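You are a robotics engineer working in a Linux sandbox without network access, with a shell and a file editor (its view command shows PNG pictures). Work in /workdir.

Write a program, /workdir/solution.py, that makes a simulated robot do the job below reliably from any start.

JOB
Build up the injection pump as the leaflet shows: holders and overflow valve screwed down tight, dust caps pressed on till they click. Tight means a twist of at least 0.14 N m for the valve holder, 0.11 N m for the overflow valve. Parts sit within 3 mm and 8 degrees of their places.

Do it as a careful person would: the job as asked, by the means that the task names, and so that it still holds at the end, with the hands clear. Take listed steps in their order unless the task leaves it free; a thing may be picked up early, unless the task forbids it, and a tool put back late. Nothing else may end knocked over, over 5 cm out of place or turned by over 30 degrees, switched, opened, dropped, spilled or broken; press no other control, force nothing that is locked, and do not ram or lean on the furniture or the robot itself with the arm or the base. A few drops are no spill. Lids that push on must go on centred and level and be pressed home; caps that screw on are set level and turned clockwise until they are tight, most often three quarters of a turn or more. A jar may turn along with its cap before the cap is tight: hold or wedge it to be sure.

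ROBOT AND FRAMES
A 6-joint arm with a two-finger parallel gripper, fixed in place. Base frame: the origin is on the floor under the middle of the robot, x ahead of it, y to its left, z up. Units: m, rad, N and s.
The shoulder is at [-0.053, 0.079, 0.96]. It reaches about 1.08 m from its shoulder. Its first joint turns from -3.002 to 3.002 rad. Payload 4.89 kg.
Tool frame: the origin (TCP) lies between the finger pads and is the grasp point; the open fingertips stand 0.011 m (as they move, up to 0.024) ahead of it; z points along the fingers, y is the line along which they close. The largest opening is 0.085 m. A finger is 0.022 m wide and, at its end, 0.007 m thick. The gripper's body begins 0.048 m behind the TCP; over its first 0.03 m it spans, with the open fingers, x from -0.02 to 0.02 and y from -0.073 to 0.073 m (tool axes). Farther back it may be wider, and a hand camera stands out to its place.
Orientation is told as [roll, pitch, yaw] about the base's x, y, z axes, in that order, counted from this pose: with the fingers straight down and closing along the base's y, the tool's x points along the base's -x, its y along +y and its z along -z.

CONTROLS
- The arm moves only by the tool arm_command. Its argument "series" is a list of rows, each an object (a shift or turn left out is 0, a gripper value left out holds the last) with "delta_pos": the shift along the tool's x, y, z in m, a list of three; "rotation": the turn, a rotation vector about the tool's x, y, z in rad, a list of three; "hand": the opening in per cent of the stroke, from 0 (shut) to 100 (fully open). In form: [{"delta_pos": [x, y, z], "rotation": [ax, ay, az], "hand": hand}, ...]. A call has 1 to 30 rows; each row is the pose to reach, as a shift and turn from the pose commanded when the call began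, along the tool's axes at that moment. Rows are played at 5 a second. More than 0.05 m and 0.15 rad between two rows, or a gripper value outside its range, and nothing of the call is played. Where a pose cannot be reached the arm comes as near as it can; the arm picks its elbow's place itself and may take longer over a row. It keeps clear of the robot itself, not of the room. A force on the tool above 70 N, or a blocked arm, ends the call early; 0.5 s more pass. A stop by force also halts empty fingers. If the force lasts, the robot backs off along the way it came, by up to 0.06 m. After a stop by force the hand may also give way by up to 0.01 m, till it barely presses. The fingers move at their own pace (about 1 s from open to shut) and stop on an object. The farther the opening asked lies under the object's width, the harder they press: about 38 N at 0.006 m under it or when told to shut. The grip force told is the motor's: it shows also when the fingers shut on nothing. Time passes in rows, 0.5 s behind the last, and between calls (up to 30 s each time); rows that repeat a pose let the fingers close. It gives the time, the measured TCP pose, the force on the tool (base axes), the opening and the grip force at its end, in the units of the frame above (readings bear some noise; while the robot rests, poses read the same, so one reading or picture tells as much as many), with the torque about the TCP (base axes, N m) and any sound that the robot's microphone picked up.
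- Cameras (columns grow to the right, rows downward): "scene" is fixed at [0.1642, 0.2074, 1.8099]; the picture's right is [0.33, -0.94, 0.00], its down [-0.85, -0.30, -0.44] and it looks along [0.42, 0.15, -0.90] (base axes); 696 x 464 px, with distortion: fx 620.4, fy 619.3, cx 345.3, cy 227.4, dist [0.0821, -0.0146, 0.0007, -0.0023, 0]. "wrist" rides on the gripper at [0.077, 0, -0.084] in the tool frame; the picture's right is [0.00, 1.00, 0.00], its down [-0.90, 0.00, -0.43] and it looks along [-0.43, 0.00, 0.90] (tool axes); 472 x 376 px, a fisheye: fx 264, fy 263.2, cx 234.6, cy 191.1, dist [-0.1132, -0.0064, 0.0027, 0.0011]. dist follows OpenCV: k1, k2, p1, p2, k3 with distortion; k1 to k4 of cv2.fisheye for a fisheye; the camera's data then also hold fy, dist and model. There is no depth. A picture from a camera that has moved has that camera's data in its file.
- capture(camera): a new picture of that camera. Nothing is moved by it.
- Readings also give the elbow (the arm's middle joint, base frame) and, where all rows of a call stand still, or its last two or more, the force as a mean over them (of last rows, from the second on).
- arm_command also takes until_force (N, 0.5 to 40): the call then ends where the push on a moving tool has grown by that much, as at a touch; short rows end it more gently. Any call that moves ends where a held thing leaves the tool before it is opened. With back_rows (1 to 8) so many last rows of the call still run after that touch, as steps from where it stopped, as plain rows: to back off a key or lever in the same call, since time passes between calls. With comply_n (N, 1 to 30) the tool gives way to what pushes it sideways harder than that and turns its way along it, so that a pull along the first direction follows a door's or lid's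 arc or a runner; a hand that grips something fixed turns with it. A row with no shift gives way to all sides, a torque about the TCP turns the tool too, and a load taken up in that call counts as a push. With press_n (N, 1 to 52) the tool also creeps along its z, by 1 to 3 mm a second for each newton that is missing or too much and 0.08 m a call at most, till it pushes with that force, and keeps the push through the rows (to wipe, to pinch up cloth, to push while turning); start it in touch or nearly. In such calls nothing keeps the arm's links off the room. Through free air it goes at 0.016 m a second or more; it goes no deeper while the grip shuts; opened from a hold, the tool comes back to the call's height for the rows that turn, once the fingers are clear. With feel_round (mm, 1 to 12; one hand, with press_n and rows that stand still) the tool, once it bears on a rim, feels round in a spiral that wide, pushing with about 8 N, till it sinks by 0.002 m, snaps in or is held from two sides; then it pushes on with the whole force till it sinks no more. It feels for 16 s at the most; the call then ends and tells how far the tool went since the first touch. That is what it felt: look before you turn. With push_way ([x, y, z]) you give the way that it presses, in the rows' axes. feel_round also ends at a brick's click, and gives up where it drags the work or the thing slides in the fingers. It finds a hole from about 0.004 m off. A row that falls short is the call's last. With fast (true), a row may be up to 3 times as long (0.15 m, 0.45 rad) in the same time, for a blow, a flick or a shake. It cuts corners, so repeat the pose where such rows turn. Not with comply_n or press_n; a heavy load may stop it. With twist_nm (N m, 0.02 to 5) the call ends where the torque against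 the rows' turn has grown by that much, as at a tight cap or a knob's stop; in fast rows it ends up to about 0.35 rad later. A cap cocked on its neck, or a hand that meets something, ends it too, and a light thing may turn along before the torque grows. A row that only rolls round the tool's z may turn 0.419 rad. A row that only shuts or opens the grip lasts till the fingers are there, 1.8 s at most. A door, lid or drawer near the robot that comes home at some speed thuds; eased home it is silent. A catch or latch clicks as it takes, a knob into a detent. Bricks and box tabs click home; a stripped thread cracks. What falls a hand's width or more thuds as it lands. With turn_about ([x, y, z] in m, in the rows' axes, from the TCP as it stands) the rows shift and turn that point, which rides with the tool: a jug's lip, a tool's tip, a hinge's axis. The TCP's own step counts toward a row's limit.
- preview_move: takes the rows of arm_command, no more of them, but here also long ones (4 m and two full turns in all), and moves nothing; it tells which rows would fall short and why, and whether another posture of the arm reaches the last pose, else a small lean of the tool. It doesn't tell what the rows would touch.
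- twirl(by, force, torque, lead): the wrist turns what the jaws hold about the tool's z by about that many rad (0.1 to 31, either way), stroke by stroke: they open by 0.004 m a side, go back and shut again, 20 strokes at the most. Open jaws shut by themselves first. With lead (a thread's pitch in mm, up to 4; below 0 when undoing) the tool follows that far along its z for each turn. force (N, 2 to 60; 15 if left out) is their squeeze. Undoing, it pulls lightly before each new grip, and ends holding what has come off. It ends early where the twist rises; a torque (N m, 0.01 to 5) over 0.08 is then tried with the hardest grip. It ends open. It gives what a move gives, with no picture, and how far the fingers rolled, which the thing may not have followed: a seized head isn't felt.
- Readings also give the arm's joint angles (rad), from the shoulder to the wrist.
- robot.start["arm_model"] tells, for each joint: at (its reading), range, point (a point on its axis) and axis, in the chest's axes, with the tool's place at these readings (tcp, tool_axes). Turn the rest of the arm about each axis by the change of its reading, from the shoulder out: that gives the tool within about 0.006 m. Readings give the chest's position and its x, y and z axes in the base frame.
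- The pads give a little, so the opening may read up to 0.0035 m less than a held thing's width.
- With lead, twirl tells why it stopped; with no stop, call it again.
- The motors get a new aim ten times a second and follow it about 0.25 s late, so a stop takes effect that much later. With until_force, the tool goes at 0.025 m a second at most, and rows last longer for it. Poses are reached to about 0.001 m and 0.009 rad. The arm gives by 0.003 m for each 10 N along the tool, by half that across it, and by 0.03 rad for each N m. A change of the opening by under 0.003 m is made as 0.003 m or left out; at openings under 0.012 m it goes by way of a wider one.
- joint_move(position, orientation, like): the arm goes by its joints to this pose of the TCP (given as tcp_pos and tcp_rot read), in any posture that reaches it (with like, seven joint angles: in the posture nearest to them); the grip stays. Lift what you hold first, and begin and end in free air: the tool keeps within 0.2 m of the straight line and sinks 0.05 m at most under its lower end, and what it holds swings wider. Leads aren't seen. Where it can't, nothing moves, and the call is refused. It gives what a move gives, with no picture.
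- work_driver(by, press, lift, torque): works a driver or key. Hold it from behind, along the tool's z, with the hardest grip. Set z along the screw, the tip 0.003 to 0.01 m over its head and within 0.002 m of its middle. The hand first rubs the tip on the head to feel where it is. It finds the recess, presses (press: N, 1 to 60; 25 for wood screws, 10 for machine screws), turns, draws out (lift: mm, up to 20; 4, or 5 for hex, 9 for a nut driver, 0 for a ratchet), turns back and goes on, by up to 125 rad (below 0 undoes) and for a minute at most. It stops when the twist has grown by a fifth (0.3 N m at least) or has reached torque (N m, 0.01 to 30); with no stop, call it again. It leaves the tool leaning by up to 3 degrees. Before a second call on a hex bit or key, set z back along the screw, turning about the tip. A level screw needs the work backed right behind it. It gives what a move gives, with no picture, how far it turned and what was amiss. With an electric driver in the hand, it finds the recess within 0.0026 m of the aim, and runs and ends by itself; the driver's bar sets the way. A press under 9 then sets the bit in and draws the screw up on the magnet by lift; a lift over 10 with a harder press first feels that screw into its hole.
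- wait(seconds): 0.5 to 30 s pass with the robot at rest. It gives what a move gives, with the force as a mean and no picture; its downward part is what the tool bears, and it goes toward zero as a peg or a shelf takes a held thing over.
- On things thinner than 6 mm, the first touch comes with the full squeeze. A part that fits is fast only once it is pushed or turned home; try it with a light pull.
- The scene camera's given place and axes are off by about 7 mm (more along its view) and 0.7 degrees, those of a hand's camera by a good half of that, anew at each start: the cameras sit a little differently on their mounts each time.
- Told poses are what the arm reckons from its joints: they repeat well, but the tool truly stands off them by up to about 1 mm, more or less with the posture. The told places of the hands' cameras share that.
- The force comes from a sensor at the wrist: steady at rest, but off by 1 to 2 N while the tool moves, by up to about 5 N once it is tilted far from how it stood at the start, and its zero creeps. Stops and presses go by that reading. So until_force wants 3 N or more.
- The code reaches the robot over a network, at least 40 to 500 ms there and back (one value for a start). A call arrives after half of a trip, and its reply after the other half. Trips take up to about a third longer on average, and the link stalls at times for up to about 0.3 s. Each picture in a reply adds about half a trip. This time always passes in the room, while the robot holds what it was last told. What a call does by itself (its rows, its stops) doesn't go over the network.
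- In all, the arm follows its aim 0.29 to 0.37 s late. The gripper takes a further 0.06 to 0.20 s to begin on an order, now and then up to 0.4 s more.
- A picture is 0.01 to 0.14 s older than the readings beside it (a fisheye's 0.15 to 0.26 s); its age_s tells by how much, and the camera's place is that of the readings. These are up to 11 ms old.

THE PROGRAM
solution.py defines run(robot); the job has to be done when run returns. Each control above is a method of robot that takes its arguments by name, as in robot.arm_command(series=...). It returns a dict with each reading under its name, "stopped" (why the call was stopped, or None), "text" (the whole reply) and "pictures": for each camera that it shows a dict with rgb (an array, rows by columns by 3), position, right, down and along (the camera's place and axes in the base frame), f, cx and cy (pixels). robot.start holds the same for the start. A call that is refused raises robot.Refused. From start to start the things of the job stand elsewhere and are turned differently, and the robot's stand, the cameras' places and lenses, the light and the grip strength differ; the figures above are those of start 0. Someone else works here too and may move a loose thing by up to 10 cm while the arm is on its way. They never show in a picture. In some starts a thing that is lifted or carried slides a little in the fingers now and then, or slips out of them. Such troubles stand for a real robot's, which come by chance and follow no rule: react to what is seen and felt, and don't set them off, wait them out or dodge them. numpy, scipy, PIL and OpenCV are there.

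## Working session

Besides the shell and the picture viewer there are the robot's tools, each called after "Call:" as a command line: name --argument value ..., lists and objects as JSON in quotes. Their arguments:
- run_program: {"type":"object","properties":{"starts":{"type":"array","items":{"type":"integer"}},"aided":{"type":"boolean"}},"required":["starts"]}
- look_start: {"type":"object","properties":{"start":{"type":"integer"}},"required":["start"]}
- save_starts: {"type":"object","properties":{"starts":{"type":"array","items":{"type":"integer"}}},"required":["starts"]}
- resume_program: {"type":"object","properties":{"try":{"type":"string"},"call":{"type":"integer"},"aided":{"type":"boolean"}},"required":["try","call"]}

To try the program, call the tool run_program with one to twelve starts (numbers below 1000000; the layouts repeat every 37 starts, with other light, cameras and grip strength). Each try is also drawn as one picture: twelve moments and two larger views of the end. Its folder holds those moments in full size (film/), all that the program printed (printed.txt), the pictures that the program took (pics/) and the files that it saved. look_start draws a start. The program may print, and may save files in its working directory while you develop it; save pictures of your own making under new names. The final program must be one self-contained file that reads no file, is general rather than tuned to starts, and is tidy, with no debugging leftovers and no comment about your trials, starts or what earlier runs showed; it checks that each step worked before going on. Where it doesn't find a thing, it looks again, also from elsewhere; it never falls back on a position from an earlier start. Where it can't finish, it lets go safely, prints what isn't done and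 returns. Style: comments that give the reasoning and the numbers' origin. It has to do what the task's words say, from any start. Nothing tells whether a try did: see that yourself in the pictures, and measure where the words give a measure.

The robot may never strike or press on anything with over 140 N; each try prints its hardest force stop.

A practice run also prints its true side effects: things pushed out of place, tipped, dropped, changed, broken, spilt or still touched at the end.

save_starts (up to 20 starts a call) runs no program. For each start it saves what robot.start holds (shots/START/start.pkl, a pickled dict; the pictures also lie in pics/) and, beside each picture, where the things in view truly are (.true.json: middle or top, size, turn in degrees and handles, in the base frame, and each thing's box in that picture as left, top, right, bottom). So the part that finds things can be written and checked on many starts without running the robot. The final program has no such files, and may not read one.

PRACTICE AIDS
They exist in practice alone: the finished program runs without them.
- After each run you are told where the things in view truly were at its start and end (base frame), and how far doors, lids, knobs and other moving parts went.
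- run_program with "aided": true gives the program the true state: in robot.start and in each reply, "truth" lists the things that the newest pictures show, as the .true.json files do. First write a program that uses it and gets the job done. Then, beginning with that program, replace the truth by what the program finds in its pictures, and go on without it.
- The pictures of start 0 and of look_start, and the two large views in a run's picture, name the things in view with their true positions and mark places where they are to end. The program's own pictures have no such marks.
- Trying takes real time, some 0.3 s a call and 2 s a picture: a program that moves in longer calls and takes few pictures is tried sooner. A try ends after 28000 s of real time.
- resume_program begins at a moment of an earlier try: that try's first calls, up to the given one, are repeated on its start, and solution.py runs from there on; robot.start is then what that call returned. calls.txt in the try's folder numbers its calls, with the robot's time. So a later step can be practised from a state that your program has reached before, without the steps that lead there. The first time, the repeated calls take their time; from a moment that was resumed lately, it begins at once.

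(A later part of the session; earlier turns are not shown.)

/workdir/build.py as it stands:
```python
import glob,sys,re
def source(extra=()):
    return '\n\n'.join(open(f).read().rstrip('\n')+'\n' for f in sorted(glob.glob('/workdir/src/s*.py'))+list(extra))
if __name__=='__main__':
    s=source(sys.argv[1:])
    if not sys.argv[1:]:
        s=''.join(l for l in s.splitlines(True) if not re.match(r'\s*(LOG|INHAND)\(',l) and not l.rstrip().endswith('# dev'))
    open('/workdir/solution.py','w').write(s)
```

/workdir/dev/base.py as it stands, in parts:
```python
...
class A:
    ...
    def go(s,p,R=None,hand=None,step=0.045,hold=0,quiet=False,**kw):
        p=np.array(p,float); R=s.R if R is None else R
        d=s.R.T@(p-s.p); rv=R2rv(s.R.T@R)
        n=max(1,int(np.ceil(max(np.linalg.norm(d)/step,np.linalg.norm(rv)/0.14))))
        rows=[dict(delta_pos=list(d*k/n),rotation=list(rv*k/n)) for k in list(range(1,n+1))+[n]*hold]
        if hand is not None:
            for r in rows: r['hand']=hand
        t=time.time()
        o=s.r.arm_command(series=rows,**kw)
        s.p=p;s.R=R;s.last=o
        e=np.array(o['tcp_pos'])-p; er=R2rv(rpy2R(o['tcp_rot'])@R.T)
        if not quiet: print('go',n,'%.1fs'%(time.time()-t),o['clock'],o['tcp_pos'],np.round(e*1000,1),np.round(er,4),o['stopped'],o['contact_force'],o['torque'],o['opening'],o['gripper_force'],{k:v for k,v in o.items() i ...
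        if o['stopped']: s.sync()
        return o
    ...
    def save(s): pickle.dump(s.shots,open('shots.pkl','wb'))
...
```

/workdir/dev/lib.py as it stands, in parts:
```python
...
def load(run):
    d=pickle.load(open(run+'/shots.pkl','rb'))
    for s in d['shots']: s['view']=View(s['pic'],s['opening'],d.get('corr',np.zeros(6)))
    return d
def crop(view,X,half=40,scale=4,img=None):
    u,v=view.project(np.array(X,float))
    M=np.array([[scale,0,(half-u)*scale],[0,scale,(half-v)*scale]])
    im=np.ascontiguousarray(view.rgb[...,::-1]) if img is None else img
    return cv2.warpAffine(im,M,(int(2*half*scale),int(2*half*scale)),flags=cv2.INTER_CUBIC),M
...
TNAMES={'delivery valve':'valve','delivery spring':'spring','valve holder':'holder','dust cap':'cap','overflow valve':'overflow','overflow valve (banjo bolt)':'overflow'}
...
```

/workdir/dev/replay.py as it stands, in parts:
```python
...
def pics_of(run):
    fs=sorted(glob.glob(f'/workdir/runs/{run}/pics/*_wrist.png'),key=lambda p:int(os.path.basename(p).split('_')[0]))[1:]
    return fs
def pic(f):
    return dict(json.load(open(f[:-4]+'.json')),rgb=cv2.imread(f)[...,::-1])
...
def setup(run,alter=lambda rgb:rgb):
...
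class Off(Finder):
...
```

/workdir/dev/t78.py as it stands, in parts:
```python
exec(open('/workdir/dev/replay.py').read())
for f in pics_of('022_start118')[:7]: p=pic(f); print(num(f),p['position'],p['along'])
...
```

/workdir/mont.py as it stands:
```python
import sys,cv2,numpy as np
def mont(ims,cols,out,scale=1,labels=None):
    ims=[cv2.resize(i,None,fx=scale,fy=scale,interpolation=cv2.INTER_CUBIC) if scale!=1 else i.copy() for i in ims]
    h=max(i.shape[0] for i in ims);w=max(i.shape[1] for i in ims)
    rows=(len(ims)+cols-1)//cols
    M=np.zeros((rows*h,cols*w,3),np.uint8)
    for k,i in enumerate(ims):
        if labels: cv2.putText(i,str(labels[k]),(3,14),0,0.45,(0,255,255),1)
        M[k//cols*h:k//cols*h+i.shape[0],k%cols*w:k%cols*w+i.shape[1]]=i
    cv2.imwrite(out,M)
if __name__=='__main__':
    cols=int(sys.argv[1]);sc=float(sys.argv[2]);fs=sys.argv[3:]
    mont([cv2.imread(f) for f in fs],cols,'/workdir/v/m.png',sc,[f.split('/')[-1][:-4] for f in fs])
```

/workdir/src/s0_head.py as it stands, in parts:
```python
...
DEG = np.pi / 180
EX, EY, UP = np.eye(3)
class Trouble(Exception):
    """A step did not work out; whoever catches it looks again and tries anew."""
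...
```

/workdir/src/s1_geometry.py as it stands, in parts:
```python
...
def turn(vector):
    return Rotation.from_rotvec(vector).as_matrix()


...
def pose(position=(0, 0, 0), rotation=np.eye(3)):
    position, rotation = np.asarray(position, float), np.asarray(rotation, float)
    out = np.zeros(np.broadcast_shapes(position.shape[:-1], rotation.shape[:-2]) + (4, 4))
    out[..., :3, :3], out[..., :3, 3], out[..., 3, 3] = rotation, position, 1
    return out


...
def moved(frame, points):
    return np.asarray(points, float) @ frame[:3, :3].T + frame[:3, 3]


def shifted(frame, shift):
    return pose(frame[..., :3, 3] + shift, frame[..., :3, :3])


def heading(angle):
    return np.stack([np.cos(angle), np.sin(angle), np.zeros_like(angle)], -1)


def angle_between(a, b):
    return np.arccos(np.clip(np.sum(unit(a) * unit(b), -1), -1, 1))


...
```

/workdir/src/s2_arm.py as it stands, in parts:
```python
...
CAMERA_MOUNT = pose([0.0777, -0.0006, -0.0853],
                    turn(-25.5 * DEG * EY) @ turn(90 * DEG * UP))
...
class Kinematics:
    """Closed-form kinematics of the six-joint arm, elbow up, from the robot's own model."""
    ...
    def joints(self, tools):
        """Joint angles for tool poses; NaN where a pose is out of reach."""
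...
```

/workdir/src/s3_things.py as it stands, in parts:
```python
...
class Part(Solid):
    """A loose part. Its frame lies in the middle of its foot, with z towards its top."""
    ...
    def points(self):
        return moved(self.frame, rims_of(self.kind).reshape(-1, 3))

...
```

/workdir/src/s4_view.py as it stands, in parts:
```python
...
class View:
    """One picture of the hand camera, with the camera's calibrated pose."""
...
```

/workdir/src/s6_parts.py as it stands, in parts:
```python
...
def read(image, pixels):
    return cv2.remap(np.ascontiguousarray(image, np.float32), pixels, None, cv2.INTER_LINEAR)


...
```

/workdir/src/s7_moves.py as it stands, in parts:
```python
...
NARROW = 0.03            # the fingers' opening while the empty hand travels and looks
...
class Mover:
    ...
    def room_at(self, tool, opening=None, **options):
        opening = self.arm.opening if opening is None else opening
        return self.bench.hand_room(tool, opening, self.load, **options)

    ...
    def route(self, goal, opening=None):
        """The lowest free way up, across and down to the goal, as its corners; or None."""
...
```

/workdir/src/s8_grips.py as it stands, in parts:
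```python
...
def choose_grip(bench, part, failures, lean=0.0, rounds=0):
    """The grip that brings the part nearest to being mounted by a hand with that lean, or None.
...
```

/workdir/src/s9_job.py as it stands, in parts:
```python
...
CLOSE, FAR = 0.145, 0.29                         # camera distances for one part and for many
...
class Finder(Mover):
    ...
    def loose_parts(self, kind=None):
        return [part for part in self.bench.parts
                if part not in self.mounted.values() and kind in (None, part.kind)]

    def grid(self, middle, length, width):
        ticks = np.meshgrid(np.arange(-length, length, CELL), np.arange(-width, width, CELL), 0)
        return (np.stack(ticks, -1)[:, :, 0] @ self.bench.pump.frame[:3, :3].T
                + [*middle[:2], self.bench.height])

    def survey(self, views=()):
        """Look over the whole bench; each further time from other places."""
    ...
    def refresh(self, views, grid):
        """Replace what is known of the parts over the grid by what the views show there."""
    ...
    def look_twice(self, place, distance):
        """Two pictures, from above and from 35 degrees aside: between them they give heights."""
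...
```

```bash
cd /workdir && sed -n '362,404p;412,453p;461,518p' runs/035_start138/calls.txt | sed 's/arm_command/a/; s/ s / /' | tr '\n' ';'; echo; ls runs/035_start138/pics | wc -l; ls runs/035_start138/pics | sed -n 1,6p; cat dev/replay.py; cat dev/lib.py | head -60
```

```text
362 830.5 a;363 831.8 a;364 831.9 capture;365 833.9 a;366 835.2 a;367 835.3 capture;368 838.0 a;369 839.9 a;370 841.0 a;371 841.2 capture;372 843.1 a;373 844.2 a;374 844.3 capture;375 849.1 a;376 850.2 a;377 850.4 capture;378 856.0 a;379 857.5 a;380 858.8 a;381 864.1 a;382 869.3 a;383 870.4 a;384 871.7 a;385 874.5 a;386 875.6 a;387 875.8 capture;388 878.1 a;389 879.2 a;390 879.4 capture;391 882.4 a;392 883.5 a;393 883.6 capture;394 889.2 a;395 891.1 a;396 892.4 a;397 896.7 a;398 899.5 a;399 902.0 a;400 902.9 a;401 903.8 a;402 904.7 a;403 910.9 a;404 974.9 twirl;412 1010.2 a;413 1010.3 capture;414 1012.3 a;415 1013.6 a;416 1013.7 capture;417 1016.6 a;418 1018.2 a;419 1019.3 a;420 1019.4 capture;421 1021.3 a;422 1022.5 a;423 1022.6 capture;424 1025.9 a;425 1027.0 a;426 1027.1 capture;427 1032.5 a;428 1033.8 a;429 1035.2 a;430 1039.2 a;431 1044.7 a;432 1045.8 a;433 1047.1 a;434 1050.1 a;435 1051.2 a;436 1051.4 capture;437 1054.1 a;438 1055.2 a;439 1055.3 capture;440 1058.1 a;441 1059.2 a;442 1059.3 capture;443 1064.8 a;444 1066.7 a;445 1068.8 a;446 1070.9 a;447 1073.7 a;448 1076.2 a;449 1077.2 a;450 1078.1 a;451 1079.0 a;452 1085.3 a;453 1149.1 twirl;461 1189.7 a;462 1189.8 capture;463 1191.7 a;464 1193.0 a;465 1193.1 capture;466 1195.7 a;467 1197.1 a;468 1198.4 a;469 1198.5 capture;470 1200.4 a;471 1201.7 a;472 1201.9 capture;473 1205.3 a;474 1206.7 a;475 1206.8 capture;476 1212.2 a;477 1213.5 a;478 1216.4 a;479 1219.9 a;480 1225.5 a;481 1226.6 a;482 1227.9 a;483 1231.4 a;484 1232.7 a;485 1232.8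 capture;486 1235.9 a;487 1237.2 a;488 1237.3 capture;489 1240.7 a;490 1242.0 a;491 1242.2 capture;492 1247.6 a;493 1249.1 a;494 1250.4 a;495 1254.9 a;496 1260.2 a;497 1261.8 a;498 1263.1 a;499 1266.1 a;500 1267.3 a;501 1267.5 capture;502 1269.5 a;503 1270.6 a;504 1270.7 capture;505 1273.4 a;506 1274.5 a;507 1274.6 capture;508 1280.2 a;509 1282.1 a;510 1283.4 a;511 1285.6 a;512 1288.8 a;513 1291.3 a;514 1292.2 a;515 1293.1 a;516 1294.0 a;517 1300.2 a;518 1364.0 twirl;
238
000_scene.json
000_scene.png
000_wrist.json
000_wrist.png
002_wrist.json
002_wrist.png
exec(open('/workdir/dev/lib.py').read())
import json
def pics_of(run):
    fs=sorted(glob.glob(f'/workdir/runs/{run}/pics/*_wrist.png'),key=lambda p:int(os.path.basename(p).split('_')[0]))[1:]
    return fs
def pic(f):
    return dict(json.load(open(f[:-4]+'.json')),rgb=cv2.imread(f)[...,::-1])
def num(f): return int(os.path.basename(f).split('_')[0])
def first_survey(run):
    """the pictures up to the end of the first survey (the long computation follows it)"""
    return pics_of(run)[:26]
def setup(run,alter=lambda rgb:rgb):
    fs=first_survey(run); P=[pic(f) for f in fs]
    for p in P: p['rgb']=alter(p['rgb'])
    V=[View(p,NARROW,np.zeros(6)) for p in P]
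    k=max(i for i in range(8) if V[i].eye[2]>1.17); pump=spot_pump(V[k+1],0.74)
    other=pump@pose([PORT_X[0]+PORT_X[-1],0,0],turn(np.pi*UP))
    sc=[match_rims(V[k+1],fr,4)[3] for fr in (pump,other)]; pump=(pump,other)[int(pump[:3,3]@pump[:3,1]<0)]
    mid=moved(pump,[0.025,0,PUMP_TOP]); V=V[k+1:]
    m=1
    while m<9 and angle_between(mid-V[m].eye,V[m].frame[:3,2])<0.12: m+=1
    corr,pump,miss=calibrate(V[:m],pump,np.zeros(6))
    for v in V: v.correct(corr)
    return V[:m+10],pump,corr,miss,sc
class Off(Finder):
    def __init__(s,V,pump):
        s.bench=Bench(None); s.mounted={}; s.surveys=0; s.set_pump(pump)
        s.bench.leaflet=Solid(pump@pose([0,0.06,0],turn(-24*DEG*EX)),[(-350,350,0,200,0,310)])
    def look_from(s,*a,**k): raise Trouble('offline')
import pickle,sys,glob,os,time
sys.path.insert(0,'/workdir')
import build
exec(build.source(),globals())
from mont import mont
np.set_printoptions(precision=4,suppress=True,linewidth=200)
def load(run):
    d=pickle.load(open(run+'/shots.pkl','rb'))
    for s in d['shots']: s['view']=View(s['pic'],s['opening'],d.get('corr',np.zeros(6)))
    return d
def crop(view,X,half=40,scale=4,img=None):
    u,v=view.project(np.array(X,float))
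    M=np.array([[scale,0,(half-u)*scale],[0,scale,(half-v)*scale]])
    im=np.ascontiguousarray(view.rgb[...,::-1]) if img is None else img
    return cv2.warpAffine(im,M,(int(2*half*scale),int(2*half*scale)),flags=cv2.INTER_CUBIC),M
def poly(im,view,P,col,M=None):
    uv=view.project(np.asarray(P))
    if M is not None: uv=uv@M[:,:2].T+M[:,2]
    if np.abs(uv).max()<5000: cv2.polylines(im,[np.int32(np.round(uv*16))],False,col,1,cv2.LINE_AA,4)
TNAMES={'delivery valve':'valve','delivery spring':'spring','valve holder':'holder','dust cap':'cap','overflow valve':'overflow','overflow valve (banjo bolt)':'overflow'}
def truth_frame(t):
    R=turn(t['yaw']*DEG*UP)@turn(t['tilt']*DEG*EX)
    if t['tilt']>20: R=R@turn(90*DEG*UP)
    else: R=R@turn(30*DEG*UP)
    return pose(np.array(t['centre'])-R[:,2]*t['size'][2]/2,R)
def LOG(*a): pass
def stream(run):
    f=open(f'/workdir/runs/{run}/shots.stream','rb'); out=[]
    while True:
        try: out.append(pickle.load(f))
        except Exception: return out
def bench_at(S,n):
    d=[s for s in S if 'state' in s and s['n']<=n][-1]
    b=Bench(Kinematics(S[0]['start'])); b.pump=Solid(d['pump'],PUMP_BOXES); b.height=d['pump'][2,3]
    b.boards=[Solid(f,x) for f,x in d['boards']]; b.top=Solid(d['pump'],d['top']); b.leaflet=Solid(d['leaflet'],[LEAFLET_BOX]); b.wood=d['wood']
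    b.parts=[Part(k,f) for k,f in d['parts']]; b.corr=d['corr']; return b
def view_at(run,S,n):
    s=[s for s in S if 'pic' in s and s['n']==n][0]; corr=[x for x in S if 'state' in x][-1]['corr']
    k=[x['n'] for x in S if 'pic' in x].index(n)
    rgb=cv2.imread(sorted(glob.glob(f'/workdir/runs/{run}/pics/*_wrist.png'),key=lambda p:int(os.path.basename(p).split('_')[0]))[k+1])[...,::-1]
    v=View(dict(s['pic'],rgb=rgb),s['opening'],corr); v.truth=s['truth']; return v
def tool_at(run,n):
    import re
    for l in open(f'/workdir/runs/{run}/log.txt'):
        if l.startswith(f'{n} ['):
            p=eval(re.search(r'tcp_pos=(\[.*?\])',l)[1]); r=eval(re.search(r'tcp_rot=(\[.*?\])',l)[1])
            return pose(p,Rotation.from_euler('xyz',r).as_matrix()@TOOL_DOWN)
def overlay(view,part,half=45,scale=2.2):
    im,M=crop(view,part.middle,half,scale)
    for rim in view.project(moved(part.frame,rims_of(part.kind))):
        uv=rim@M[:,:2].T+M[:,2]; cv2.polylines(im,[cv2.convexHull(np.int32(uv*16))],True,(255,0,255),1,cv2.LINE_AA,4)
    return im
def try_drag(b,p):
    return choose_drag(b,p)
```

Call:
save_starts --starts '[138]'

```text
shots/138: start.pkl, pics/000_scene.true.json, pics/000_wrist.true.json
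```

```bash
cd /workdir && sed -n '/^class Kinematics/,/^class Arm/p' solution.py; sed -n '/^class View/,/def project/p' solution.py; cat runs/035_start138/pics/367_wrist.json
```

```text
class Kinematics:
    """Closed-form kinematics of the six-joint arm, elbow up, from the robot's own model."""

    def __init__(self, start):
        model = start["arm_model"]
        points = np.array(model["point"]) + start["chest position"]
        side, last = np.array(model["axis"])[[1, 6]]
        wrist = points[6] + last * ((points[5] - points[6]) @ last)

        def length(a, b):
            return np.linalg.norm(a - b - side * ((a - b) @ side))

        self.base = np.array([*points[0, :2], points[1, 2]])
        self.offset = (wrist - self.base) @ side
        self.upper, self.fore = length(points[3], points[1]), length(points[4], points[3])
        self.knuckle = length(wrist, points[4])
        self.tool = np.linalg.norm(np.array(model["tcp"]) + start["chest position"] - wrist)
        # Keep off the joints' ends and off the wrist's dead point. The elbow is neither
        # stretched nor bent so far that the wrist comes against the robot's own column.
        self.limits = np.array(model["range"])[[0, 1, 3, 4, 5, 6]] + [0.08, -0.08]
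        self.limits[2], self.limits[4] = (0.18, 2.6), (0.35, np.pi - 0.35)

    def joints(self, tools):
        """Joint angles for tool poses; NaN where a pose is out of reach."""
        z, y = tools[..., :3, 2], tools[..., :3, 1]
        wrist = tools[..., :3, 3] - self.tool * z - self.base
        with np.errstate(invalid="ignore"):
            q1 = (np.arctan2(wrist[..., 1], wrist[..., 0])
                  - np.arcsin(self.offset / np.hypot(wrist[..., 0], wrist[..., 1])))
            out, side = heading(q1), heading(q1 + np.pi / 2)
            link = unit(np.cross(z, side))
            end = wrist - self.knuckle * link
            reach, height = np.sum(end * out, -1), end[..., 2]
            q3 = np.arccos((reach ** 2 + height ** 2 - self.upper ** 2 - self.fore ** 2)
                           / (2 * self.upper * self.fore))
            q2 = np.arctan2(reach, height) - np.arctan2(self.fore * np.sin(q3),
                                                        self.upper + self.fore * np.cos(q3))
            q4 = q2 + q3 + np.pi / 2 - np.arctan2(np.sum(link * out, -1), link[..., 2])
            q6 = np.arctan2(np.sum(np.cross(side, y) * z, -1), np.sum(side * y, -1))
            return np.stack([q1, q2, q3, q4, angle_between(z, side), q6], -1)

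    def allowed(self, joints, slack=0.0):
        low, high = self.limits.T
        return np.all((joints > low - slack) & (joints < high + slack), -1)

    def links(self, joints):
        """The elbow, the forearm's end, the wrist's centre and the tool pose."""
        q1, q2, q3, q4, q5, q6 = np.moveaxis(joints[..., None], -2, 0)
        out, side = heading(q1[..., 0]), heading(q1[..., 0] + np.pi / 2)

        def towards(angle):
            return np.sin(angle) * out + np.cos(angle) * UP

        elbow = self.base + self.upper * towards(q2)
        end = elbow + self.fore * towards(q2 + q3)
        link = towards(q2 + q3 - q4 + np.pi / 2)
        wrist = end + self.offset * side + self.knuckle * link
        z = np.cos(q5) * side + np.sin(q5) * np.cross(side, link)
        y = np.cos(q6) * np.cross(link, z) + np.sin(q6) * link
        return elbow, end, wrist, pose(wrist + self.tool * z,
                                       np.stack([np.cross(y, z), y, z], -1))

    def balls(self, joints):
        """Centres of balls of 60 mm radius that cover the forearm and the wrist joints."""
        elbow, end, wrist, _ = self.links(joints)
        corner = end + self.offset * heading(joints[0] + np.pi / 2)
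        return np.vstack([np.linspace(elbow, end, 8), np.linspace(end, corner, 3)[1:],
                          np.linspace(corner, wrist, 3)[1:]])


class Arm:
class View:
    """One picture of the hand camera, with the camera's calibrated pose."""

    def __init__(self, picture, opening, correction):
        self.rgb, self.opening = picture["rgb"], opening
        self.focal = np.array([picture["f"], picture["fy"]])
        self.centre = np.array([picture["cx"], picture["cy"]])
        self.lens = np.array(picture["dist"], float)
        axes = np.array([picture["right"], picture["down"], picture["along"]]).T
        self.told = pose(picture["position"], Rotation.from_matrix(axes).as_matrix())
        self.tool = self.told @ inverse(CAMERA_MOUNT)
        self.correct(correction)

    @property
    def light(self):
        return np.float32(np.linspace(0, 1, 256) ** 2.2)[self.rgb]       # undo the gamma

    @property
    def clipped(self):
        return self.rgb > 250                                            # 255, less the grain

    def correct(self, correction):
        self.frame = self.told @ pose(correction[:3], turn(correction[3:]))
        self.eye = self.frame[:3, 3]

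    def project(self, points):cat: runs/035_start138/pics/367_wrist.json: No such file or directory
```

```bash
cd /workdir && export OMP_NUM_THREADS=1 OPENBLAS_NUM_THREADS=1 && cat > dev/t90.py <<'EOF'
exec(open('/workdir/dev/replay.py').read())
run_='035_start138'
fs=pics_of(run_)
caps=[int(l.split()[0]) for l in open(f'runs/{run_}/calls.txt') if 'capture' in l]
print(len(fs),len(caps))
start=pickle.load(open('shots/138/start.pkl','rb'))
V,pump,corr,miss,sc=setup(run_)
o=Off(V,pump); o.kinematics=o.bench.kinematics=Kinematics(start); o.load=None
o.survey(V)
class A: pass
o.arm=A(); o.arm.opening=NARROW
o.bench.parts=[p for p in o.bench.parts if p.kind not in('valve','spring')]
def view(n): return View(pic(fs[caps.index(n)]),NARROW,corr)
cases=[]
for a,b in((364,367),(413,416),(462,465)):
    vs=[view(a),view(b)]
    part=min(o.loose_parts('holder'),key=lambda p:np.linalg.norm((p.middle-vs[0].eye)[:2]))
    o.refresh(vs,o.grid(part.middle,0.05,0.05))
    part=min(o.loose_parts('holder'),key=lambda p:np.linalg.norm((p.middle-vs[0].eye)[:2]))
    g=choose_grip(o.bench,part,[],0.0,0)
    o.arm.tool=vs[1].tool
    goal=shifted(g.tool,0.05*g.way_out)
    r=o.route(goal,max(NARROW,g.opening))
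    print(part.middle,part.axis,'lean',angle_between(g.tool[:3,2],-UP)/DEG,'route',r is not None)
    print(' start q',o.kinematics.joints(o.arm.tool),'goal q',o.kinematics.joints(goal),'rooms',o.room_at(o.arm.tool,g.opening,forearm=.04),o.room_at(goal,g.opening,forearm=.04))
    cases.append((copy.deepcopy(o.bench),o.arm.tool,goal,g.opening))
    o.bench.parts.remove(part)
print(o.kinematics.limits)
pickle.dump(cases,open('v/cases138.pkl','wb'))
EOF
time python3 dev/t90.py
```

```text
117 117
[ 0.3707 -0.2447  0.7511] [-0.1247  0.9922  0.    ] lean 60.000000000066166 route False
 start q [-1.0708  0.1488  2.5986  2.9766  1.696   0.4864] goal q [-0.5807  0.9122  2.6268  4.3824  2.2905 -2.6109] rooms 0.022178394672750387 0.028239762674054706
[ 0.4394 -0.306   0.7608] [0.0998 0.995  0.    ] lean 37.500000000149356 route True
 start q [-0.9515  0.18    2.4973  2.887   1.7195  0.6052] goal q [-0.6861  0.4217  2.3686  3.1916  2.1027  0.8739] rooms 0.03 0.02908378768911946
[ 0.5593 -0.2477  0.7538] [-0.5085 -0.8549  0.103 ] lean 40.38905079344947 route True
 start q [-1.0395  0.1689  2.5487  2.9744  1.5031 -0.2469] goal q [-1.0066  0.448   2.0646  2.3073  0.8915  0.9349] rooms 0.03 0.028307734478830154
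[[-2.8871  2.8871]
 [-1.5781  1.8748]
 [ 0.18    2.6   ]
 [-1.0719  4.6848]
 [ 0.35    2.7916]
 [-2.9743  2.9743]]
real	0m21.483s
user	0m20.827s
sys	0m0.648s
```

```bash
cd /workdir && export OMP_NUM_THREADS=1 OPENBLAS_NUM_THREADS=1 && nproc && cat > dev/t91.py <<'EOF'
exec(open('/workdir/dev/replay.py').read())
from multiprocessing import Pool
cases=pickle.load(open('v/cases138.pkl','rb'))
class A: pass
class Sim(Finder):
    def __init__(s,bench,tool):
        s.bench=bench; s.kinematics=bench.kinematics; s.load=None; s.mounted={}
        s.arm=A(); s.arm.opening=NARROW; s.arm.tool=tool
    def travel(s,goal,opening=None,corners=None):
        if (corners or s.route(goal,max(s.arm.opening,opening or 0))) is None: raise Trouble('noway')
        s.arm.tool=goal
    def shoot(s):
        v=A(); v.eye=moved(s.arm.tool,CAMERA_MOUNT[:3,3]); return v
def attempts(s,part):
    F=[]
    for k in range(14):
        try: s.look_twice(part.middle,CLOSE)
        except Trouble as t: return 'look',k
        g=choose_grip(s.bench,part,F,0.0,0)
        if g is None: return 'nogrip',k
        F.append(g.tool)
        try: s.travel(shifted(g.tool,0.05*g.way_out),g.opening); return 'ok',k
        except Trouble: pass
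    return 'fail',k
def one(seed):
    b,tool,_,_=copy.deepcopy(cases[0]); s=Sim(b,tool)
    ref=min(s.loose_parts('holder'),key=lambda p:np.linalg.norm(p.middle[:2]-[.371,-.244]))
    if seed==0: return seed,'holder',0,attempts(s,ref)
    rng=np.random.default_rng(seed); b.parts=[]; b.boards=[]
    kind=['holder','valve','spring','cap','overflow'][seed%5]
    r=rng.uniform(0.46,0.62); xy=(b.kinematics.base+r*heading(np.array(rng.uniform(-0.8,-0.3))))[:2]
    p=Part(kind,pose([0,0,0],turn(rng.uniform(0,6.28)*UP)@turn(90*DEG*EX)@turn(90*DEG*UP)))
    p=Part(kind,shifted(p.frame,np.array([*(xy-p.middle[:2]),b.height-p.points()[:,2].min()]))); b.parts=[p]
    return seed,kind,round(r,3),attempts(s,p)
if __name__=='__main__':
    print(np.linalg.norm((cases[0][0].kinematics.base[:2]-[.371,-.244])))
    with Pool(4) as P:
        R=P.map(one,range(60),1)
    print(R[0])
    for x in sorted(R[1:],key=lambda x:x[2]):
        if x[3]!=('ok',0): print(x)
    print(sum(x[3]==('ok',0) for x in R),len(R))
EOF
time timeout 560 python3 dev/t91.py
```

```text
1
0.3954339641457218
(0, 'holder', 0, ('ok', 3))
(12, 'spring', 0.5, ('ok', 1))
58 60
real	0m16.681s
user	0m31.198s
sys	0m0.784s
```

```bash
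cd /workdir && export OMP_NUM_THREADS=1 OPENBLAS_NUM_THREADS=1 && cat > dev/t92.py <<'EOF'
exec(open('/workdir/dev/replay.py').read())
R=[]
for d in glob.glob('shots/*/start.pkl'):
    st=pickle.load(open(d,'rb')); k=Kinematics(st); n=int(d.split('/')[1])
    for f in glob.glob(os.path.dirname(d)+'/pics/*.true.json'):
        T=json.load(open(f)); T=T if isinstance(T,list) else T.get('things',T)
        for t in T:
            if t['name'] in TNAMES: R.append((round(float(np.linalg.norm((np.array(t['centre'])-k.base)[:2])),3),n,n%37,t['name']))
R=sorted(set(R)); print(len(R)); print(R[:25])
EOF
python3 dev/t92.py; sed -e 's/rng.uniform(0.46,0.62)/rng.uniform(0.30,0.46)/; s/range(60)/range(150)/; s/Pool(4)/Pool(2)/' dev/t91.py > dev/t93.py; time timeout 500 python3 dev/t93.py
```

```text
3793
[(0.395, 27, 27, 'valve holder'), (0.395, 138, 27, 'valve holder'), (0.395, 1026, 27, 'valve holder'), (0.395, 1063, 27, 'valve holder'), (0.395, 1100, 27, 'valve holder'), (0.395, 1137, 27, 'valve holder'), (0.395, 1174, 27, 'valve holder'), (0.396, 12, 12, 'dust cap'), (0.396, 1000, 1, 'overflow valve'), (0.396, 1011, 12, 'dust cap'), (0.397, 26, 26, 'valve holder'), (0.397, 1025, 26, 'valve holder'), (0.397, 1048, 12, 'dust cap'), (0.397, 1062, 26, 'valve holder'), (0.397, 1085, 12, 'dust cap'), (0.397, 1099, 26, 'valve holder'), (0.397, 1122, 12, 'dust cap'), (0.397, 1136, 26, 'valve holder'), (0.397, 1159, 12, 'dust cap'), (0.397, 1173, 26, 'valve holder'), (0.397, 1196, 12, 'dust cap'), (0.402, 8, 8, 'dust cap'), (0.402, 17, 17, 'valve holder'), (0.402, 1007, 8, 'dust cap'), (0.402, 1016, 17, 'valve holder')]
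0.3954339641457218
(0, 'holder', 0, ('ok', 3))
(90, 'holder', 0.36, ('ok', 3))
(48, 'cap', 0.362, ('ok', 4))
(99, 'overflow', 0.381, ('ok', 3))
(138, 'cap', 0.392, ('ok', 4))
145 150
real	0m24.475s
user	0m47.260s
sys	0m0.169s
```

```bash
cd /workdir && python3 - <<'EOF'
from PIL import Image, ImageDraw
import glob
fs=sorted(glob.glob('runs/035_start*/film.png'))
W,H=500,400
m=Image.new('RGB',(4*W,3*H))
for i,f in enumerate(fs):
    im=Image.open(f).convert('RGB').crop((710,600,1210,1000))
    ImageDraw.Draw(im).text((4,4),f.split('start')[1].split('/')[0],fill='white')
    m.paste(im,((i%4)*W,(i//4)*H))
m.save('v/end035.png')
EOF
cmp solution.py runs/035_start148/solution.py && echo same; grep -c "" runs/035_start*/printed.txt; grep -h "slipped\|left the tool" runs/035_start*/printed.txt | wc -l; for d in runs/035_start*; do echo -n "$(grep -c twirl $d/calls.txt) "; done
```

```text
same
runs/035_start136/printed.txt:3
runs/035_start137/printed.txt:2
runs/035_start138/printed.txt:6
runs/035_start139/printed.txt:1
runs/035_start140/printed.txt:2
runs/035_start141/printed.txt:2
runs/035_start142/printed.txt:1
runs/035_start143/printed.txt:3
runs/035_start145/printed.txt:1
runs/035_start146/printed.txt:1
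runs/035_start147/printed.txt:1
runs/035_start148/printed.txt:1
5
10 10 10 10 10 10 10 10 10 10 10 10 
```

View /workdir/v/end035.png

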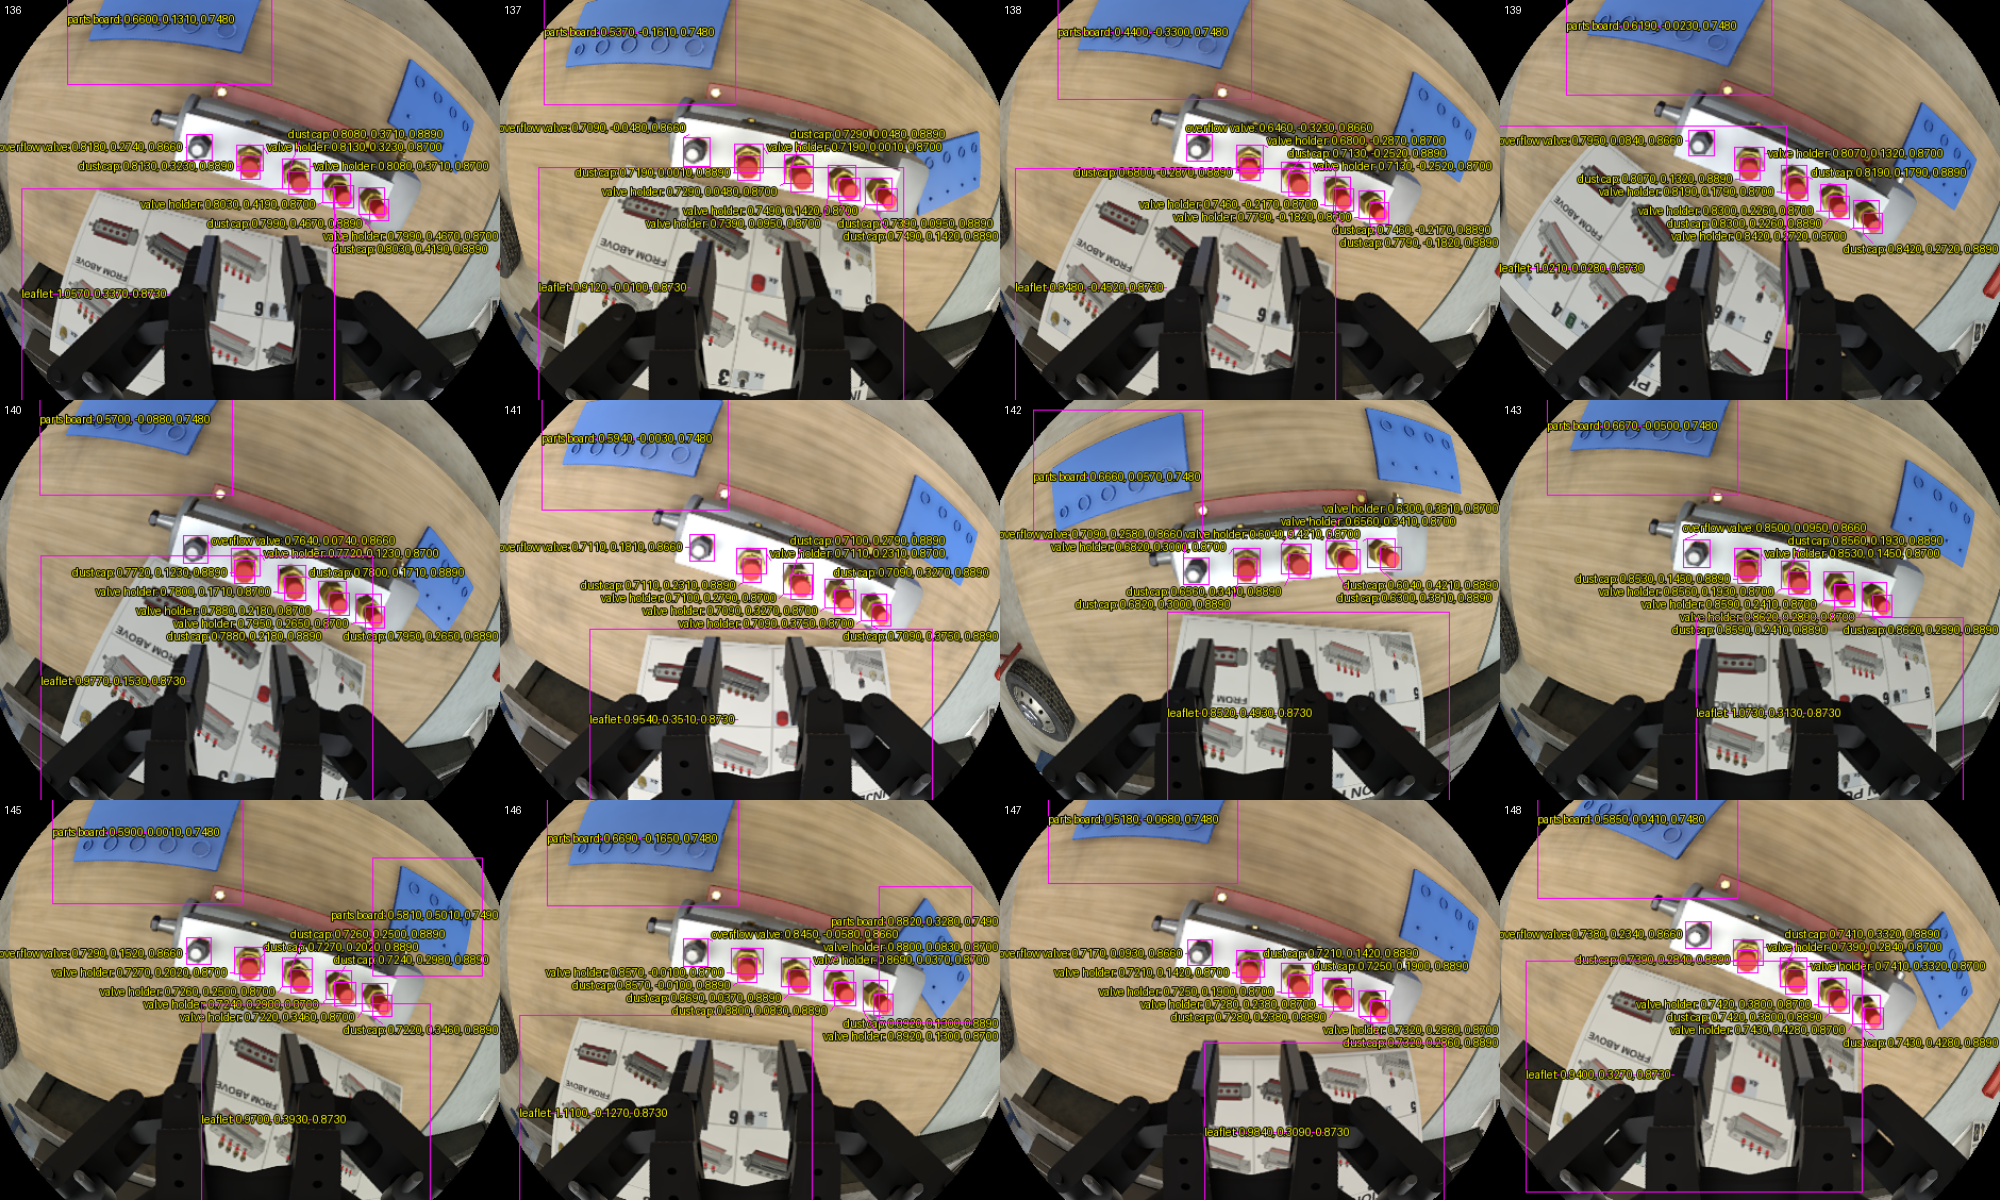

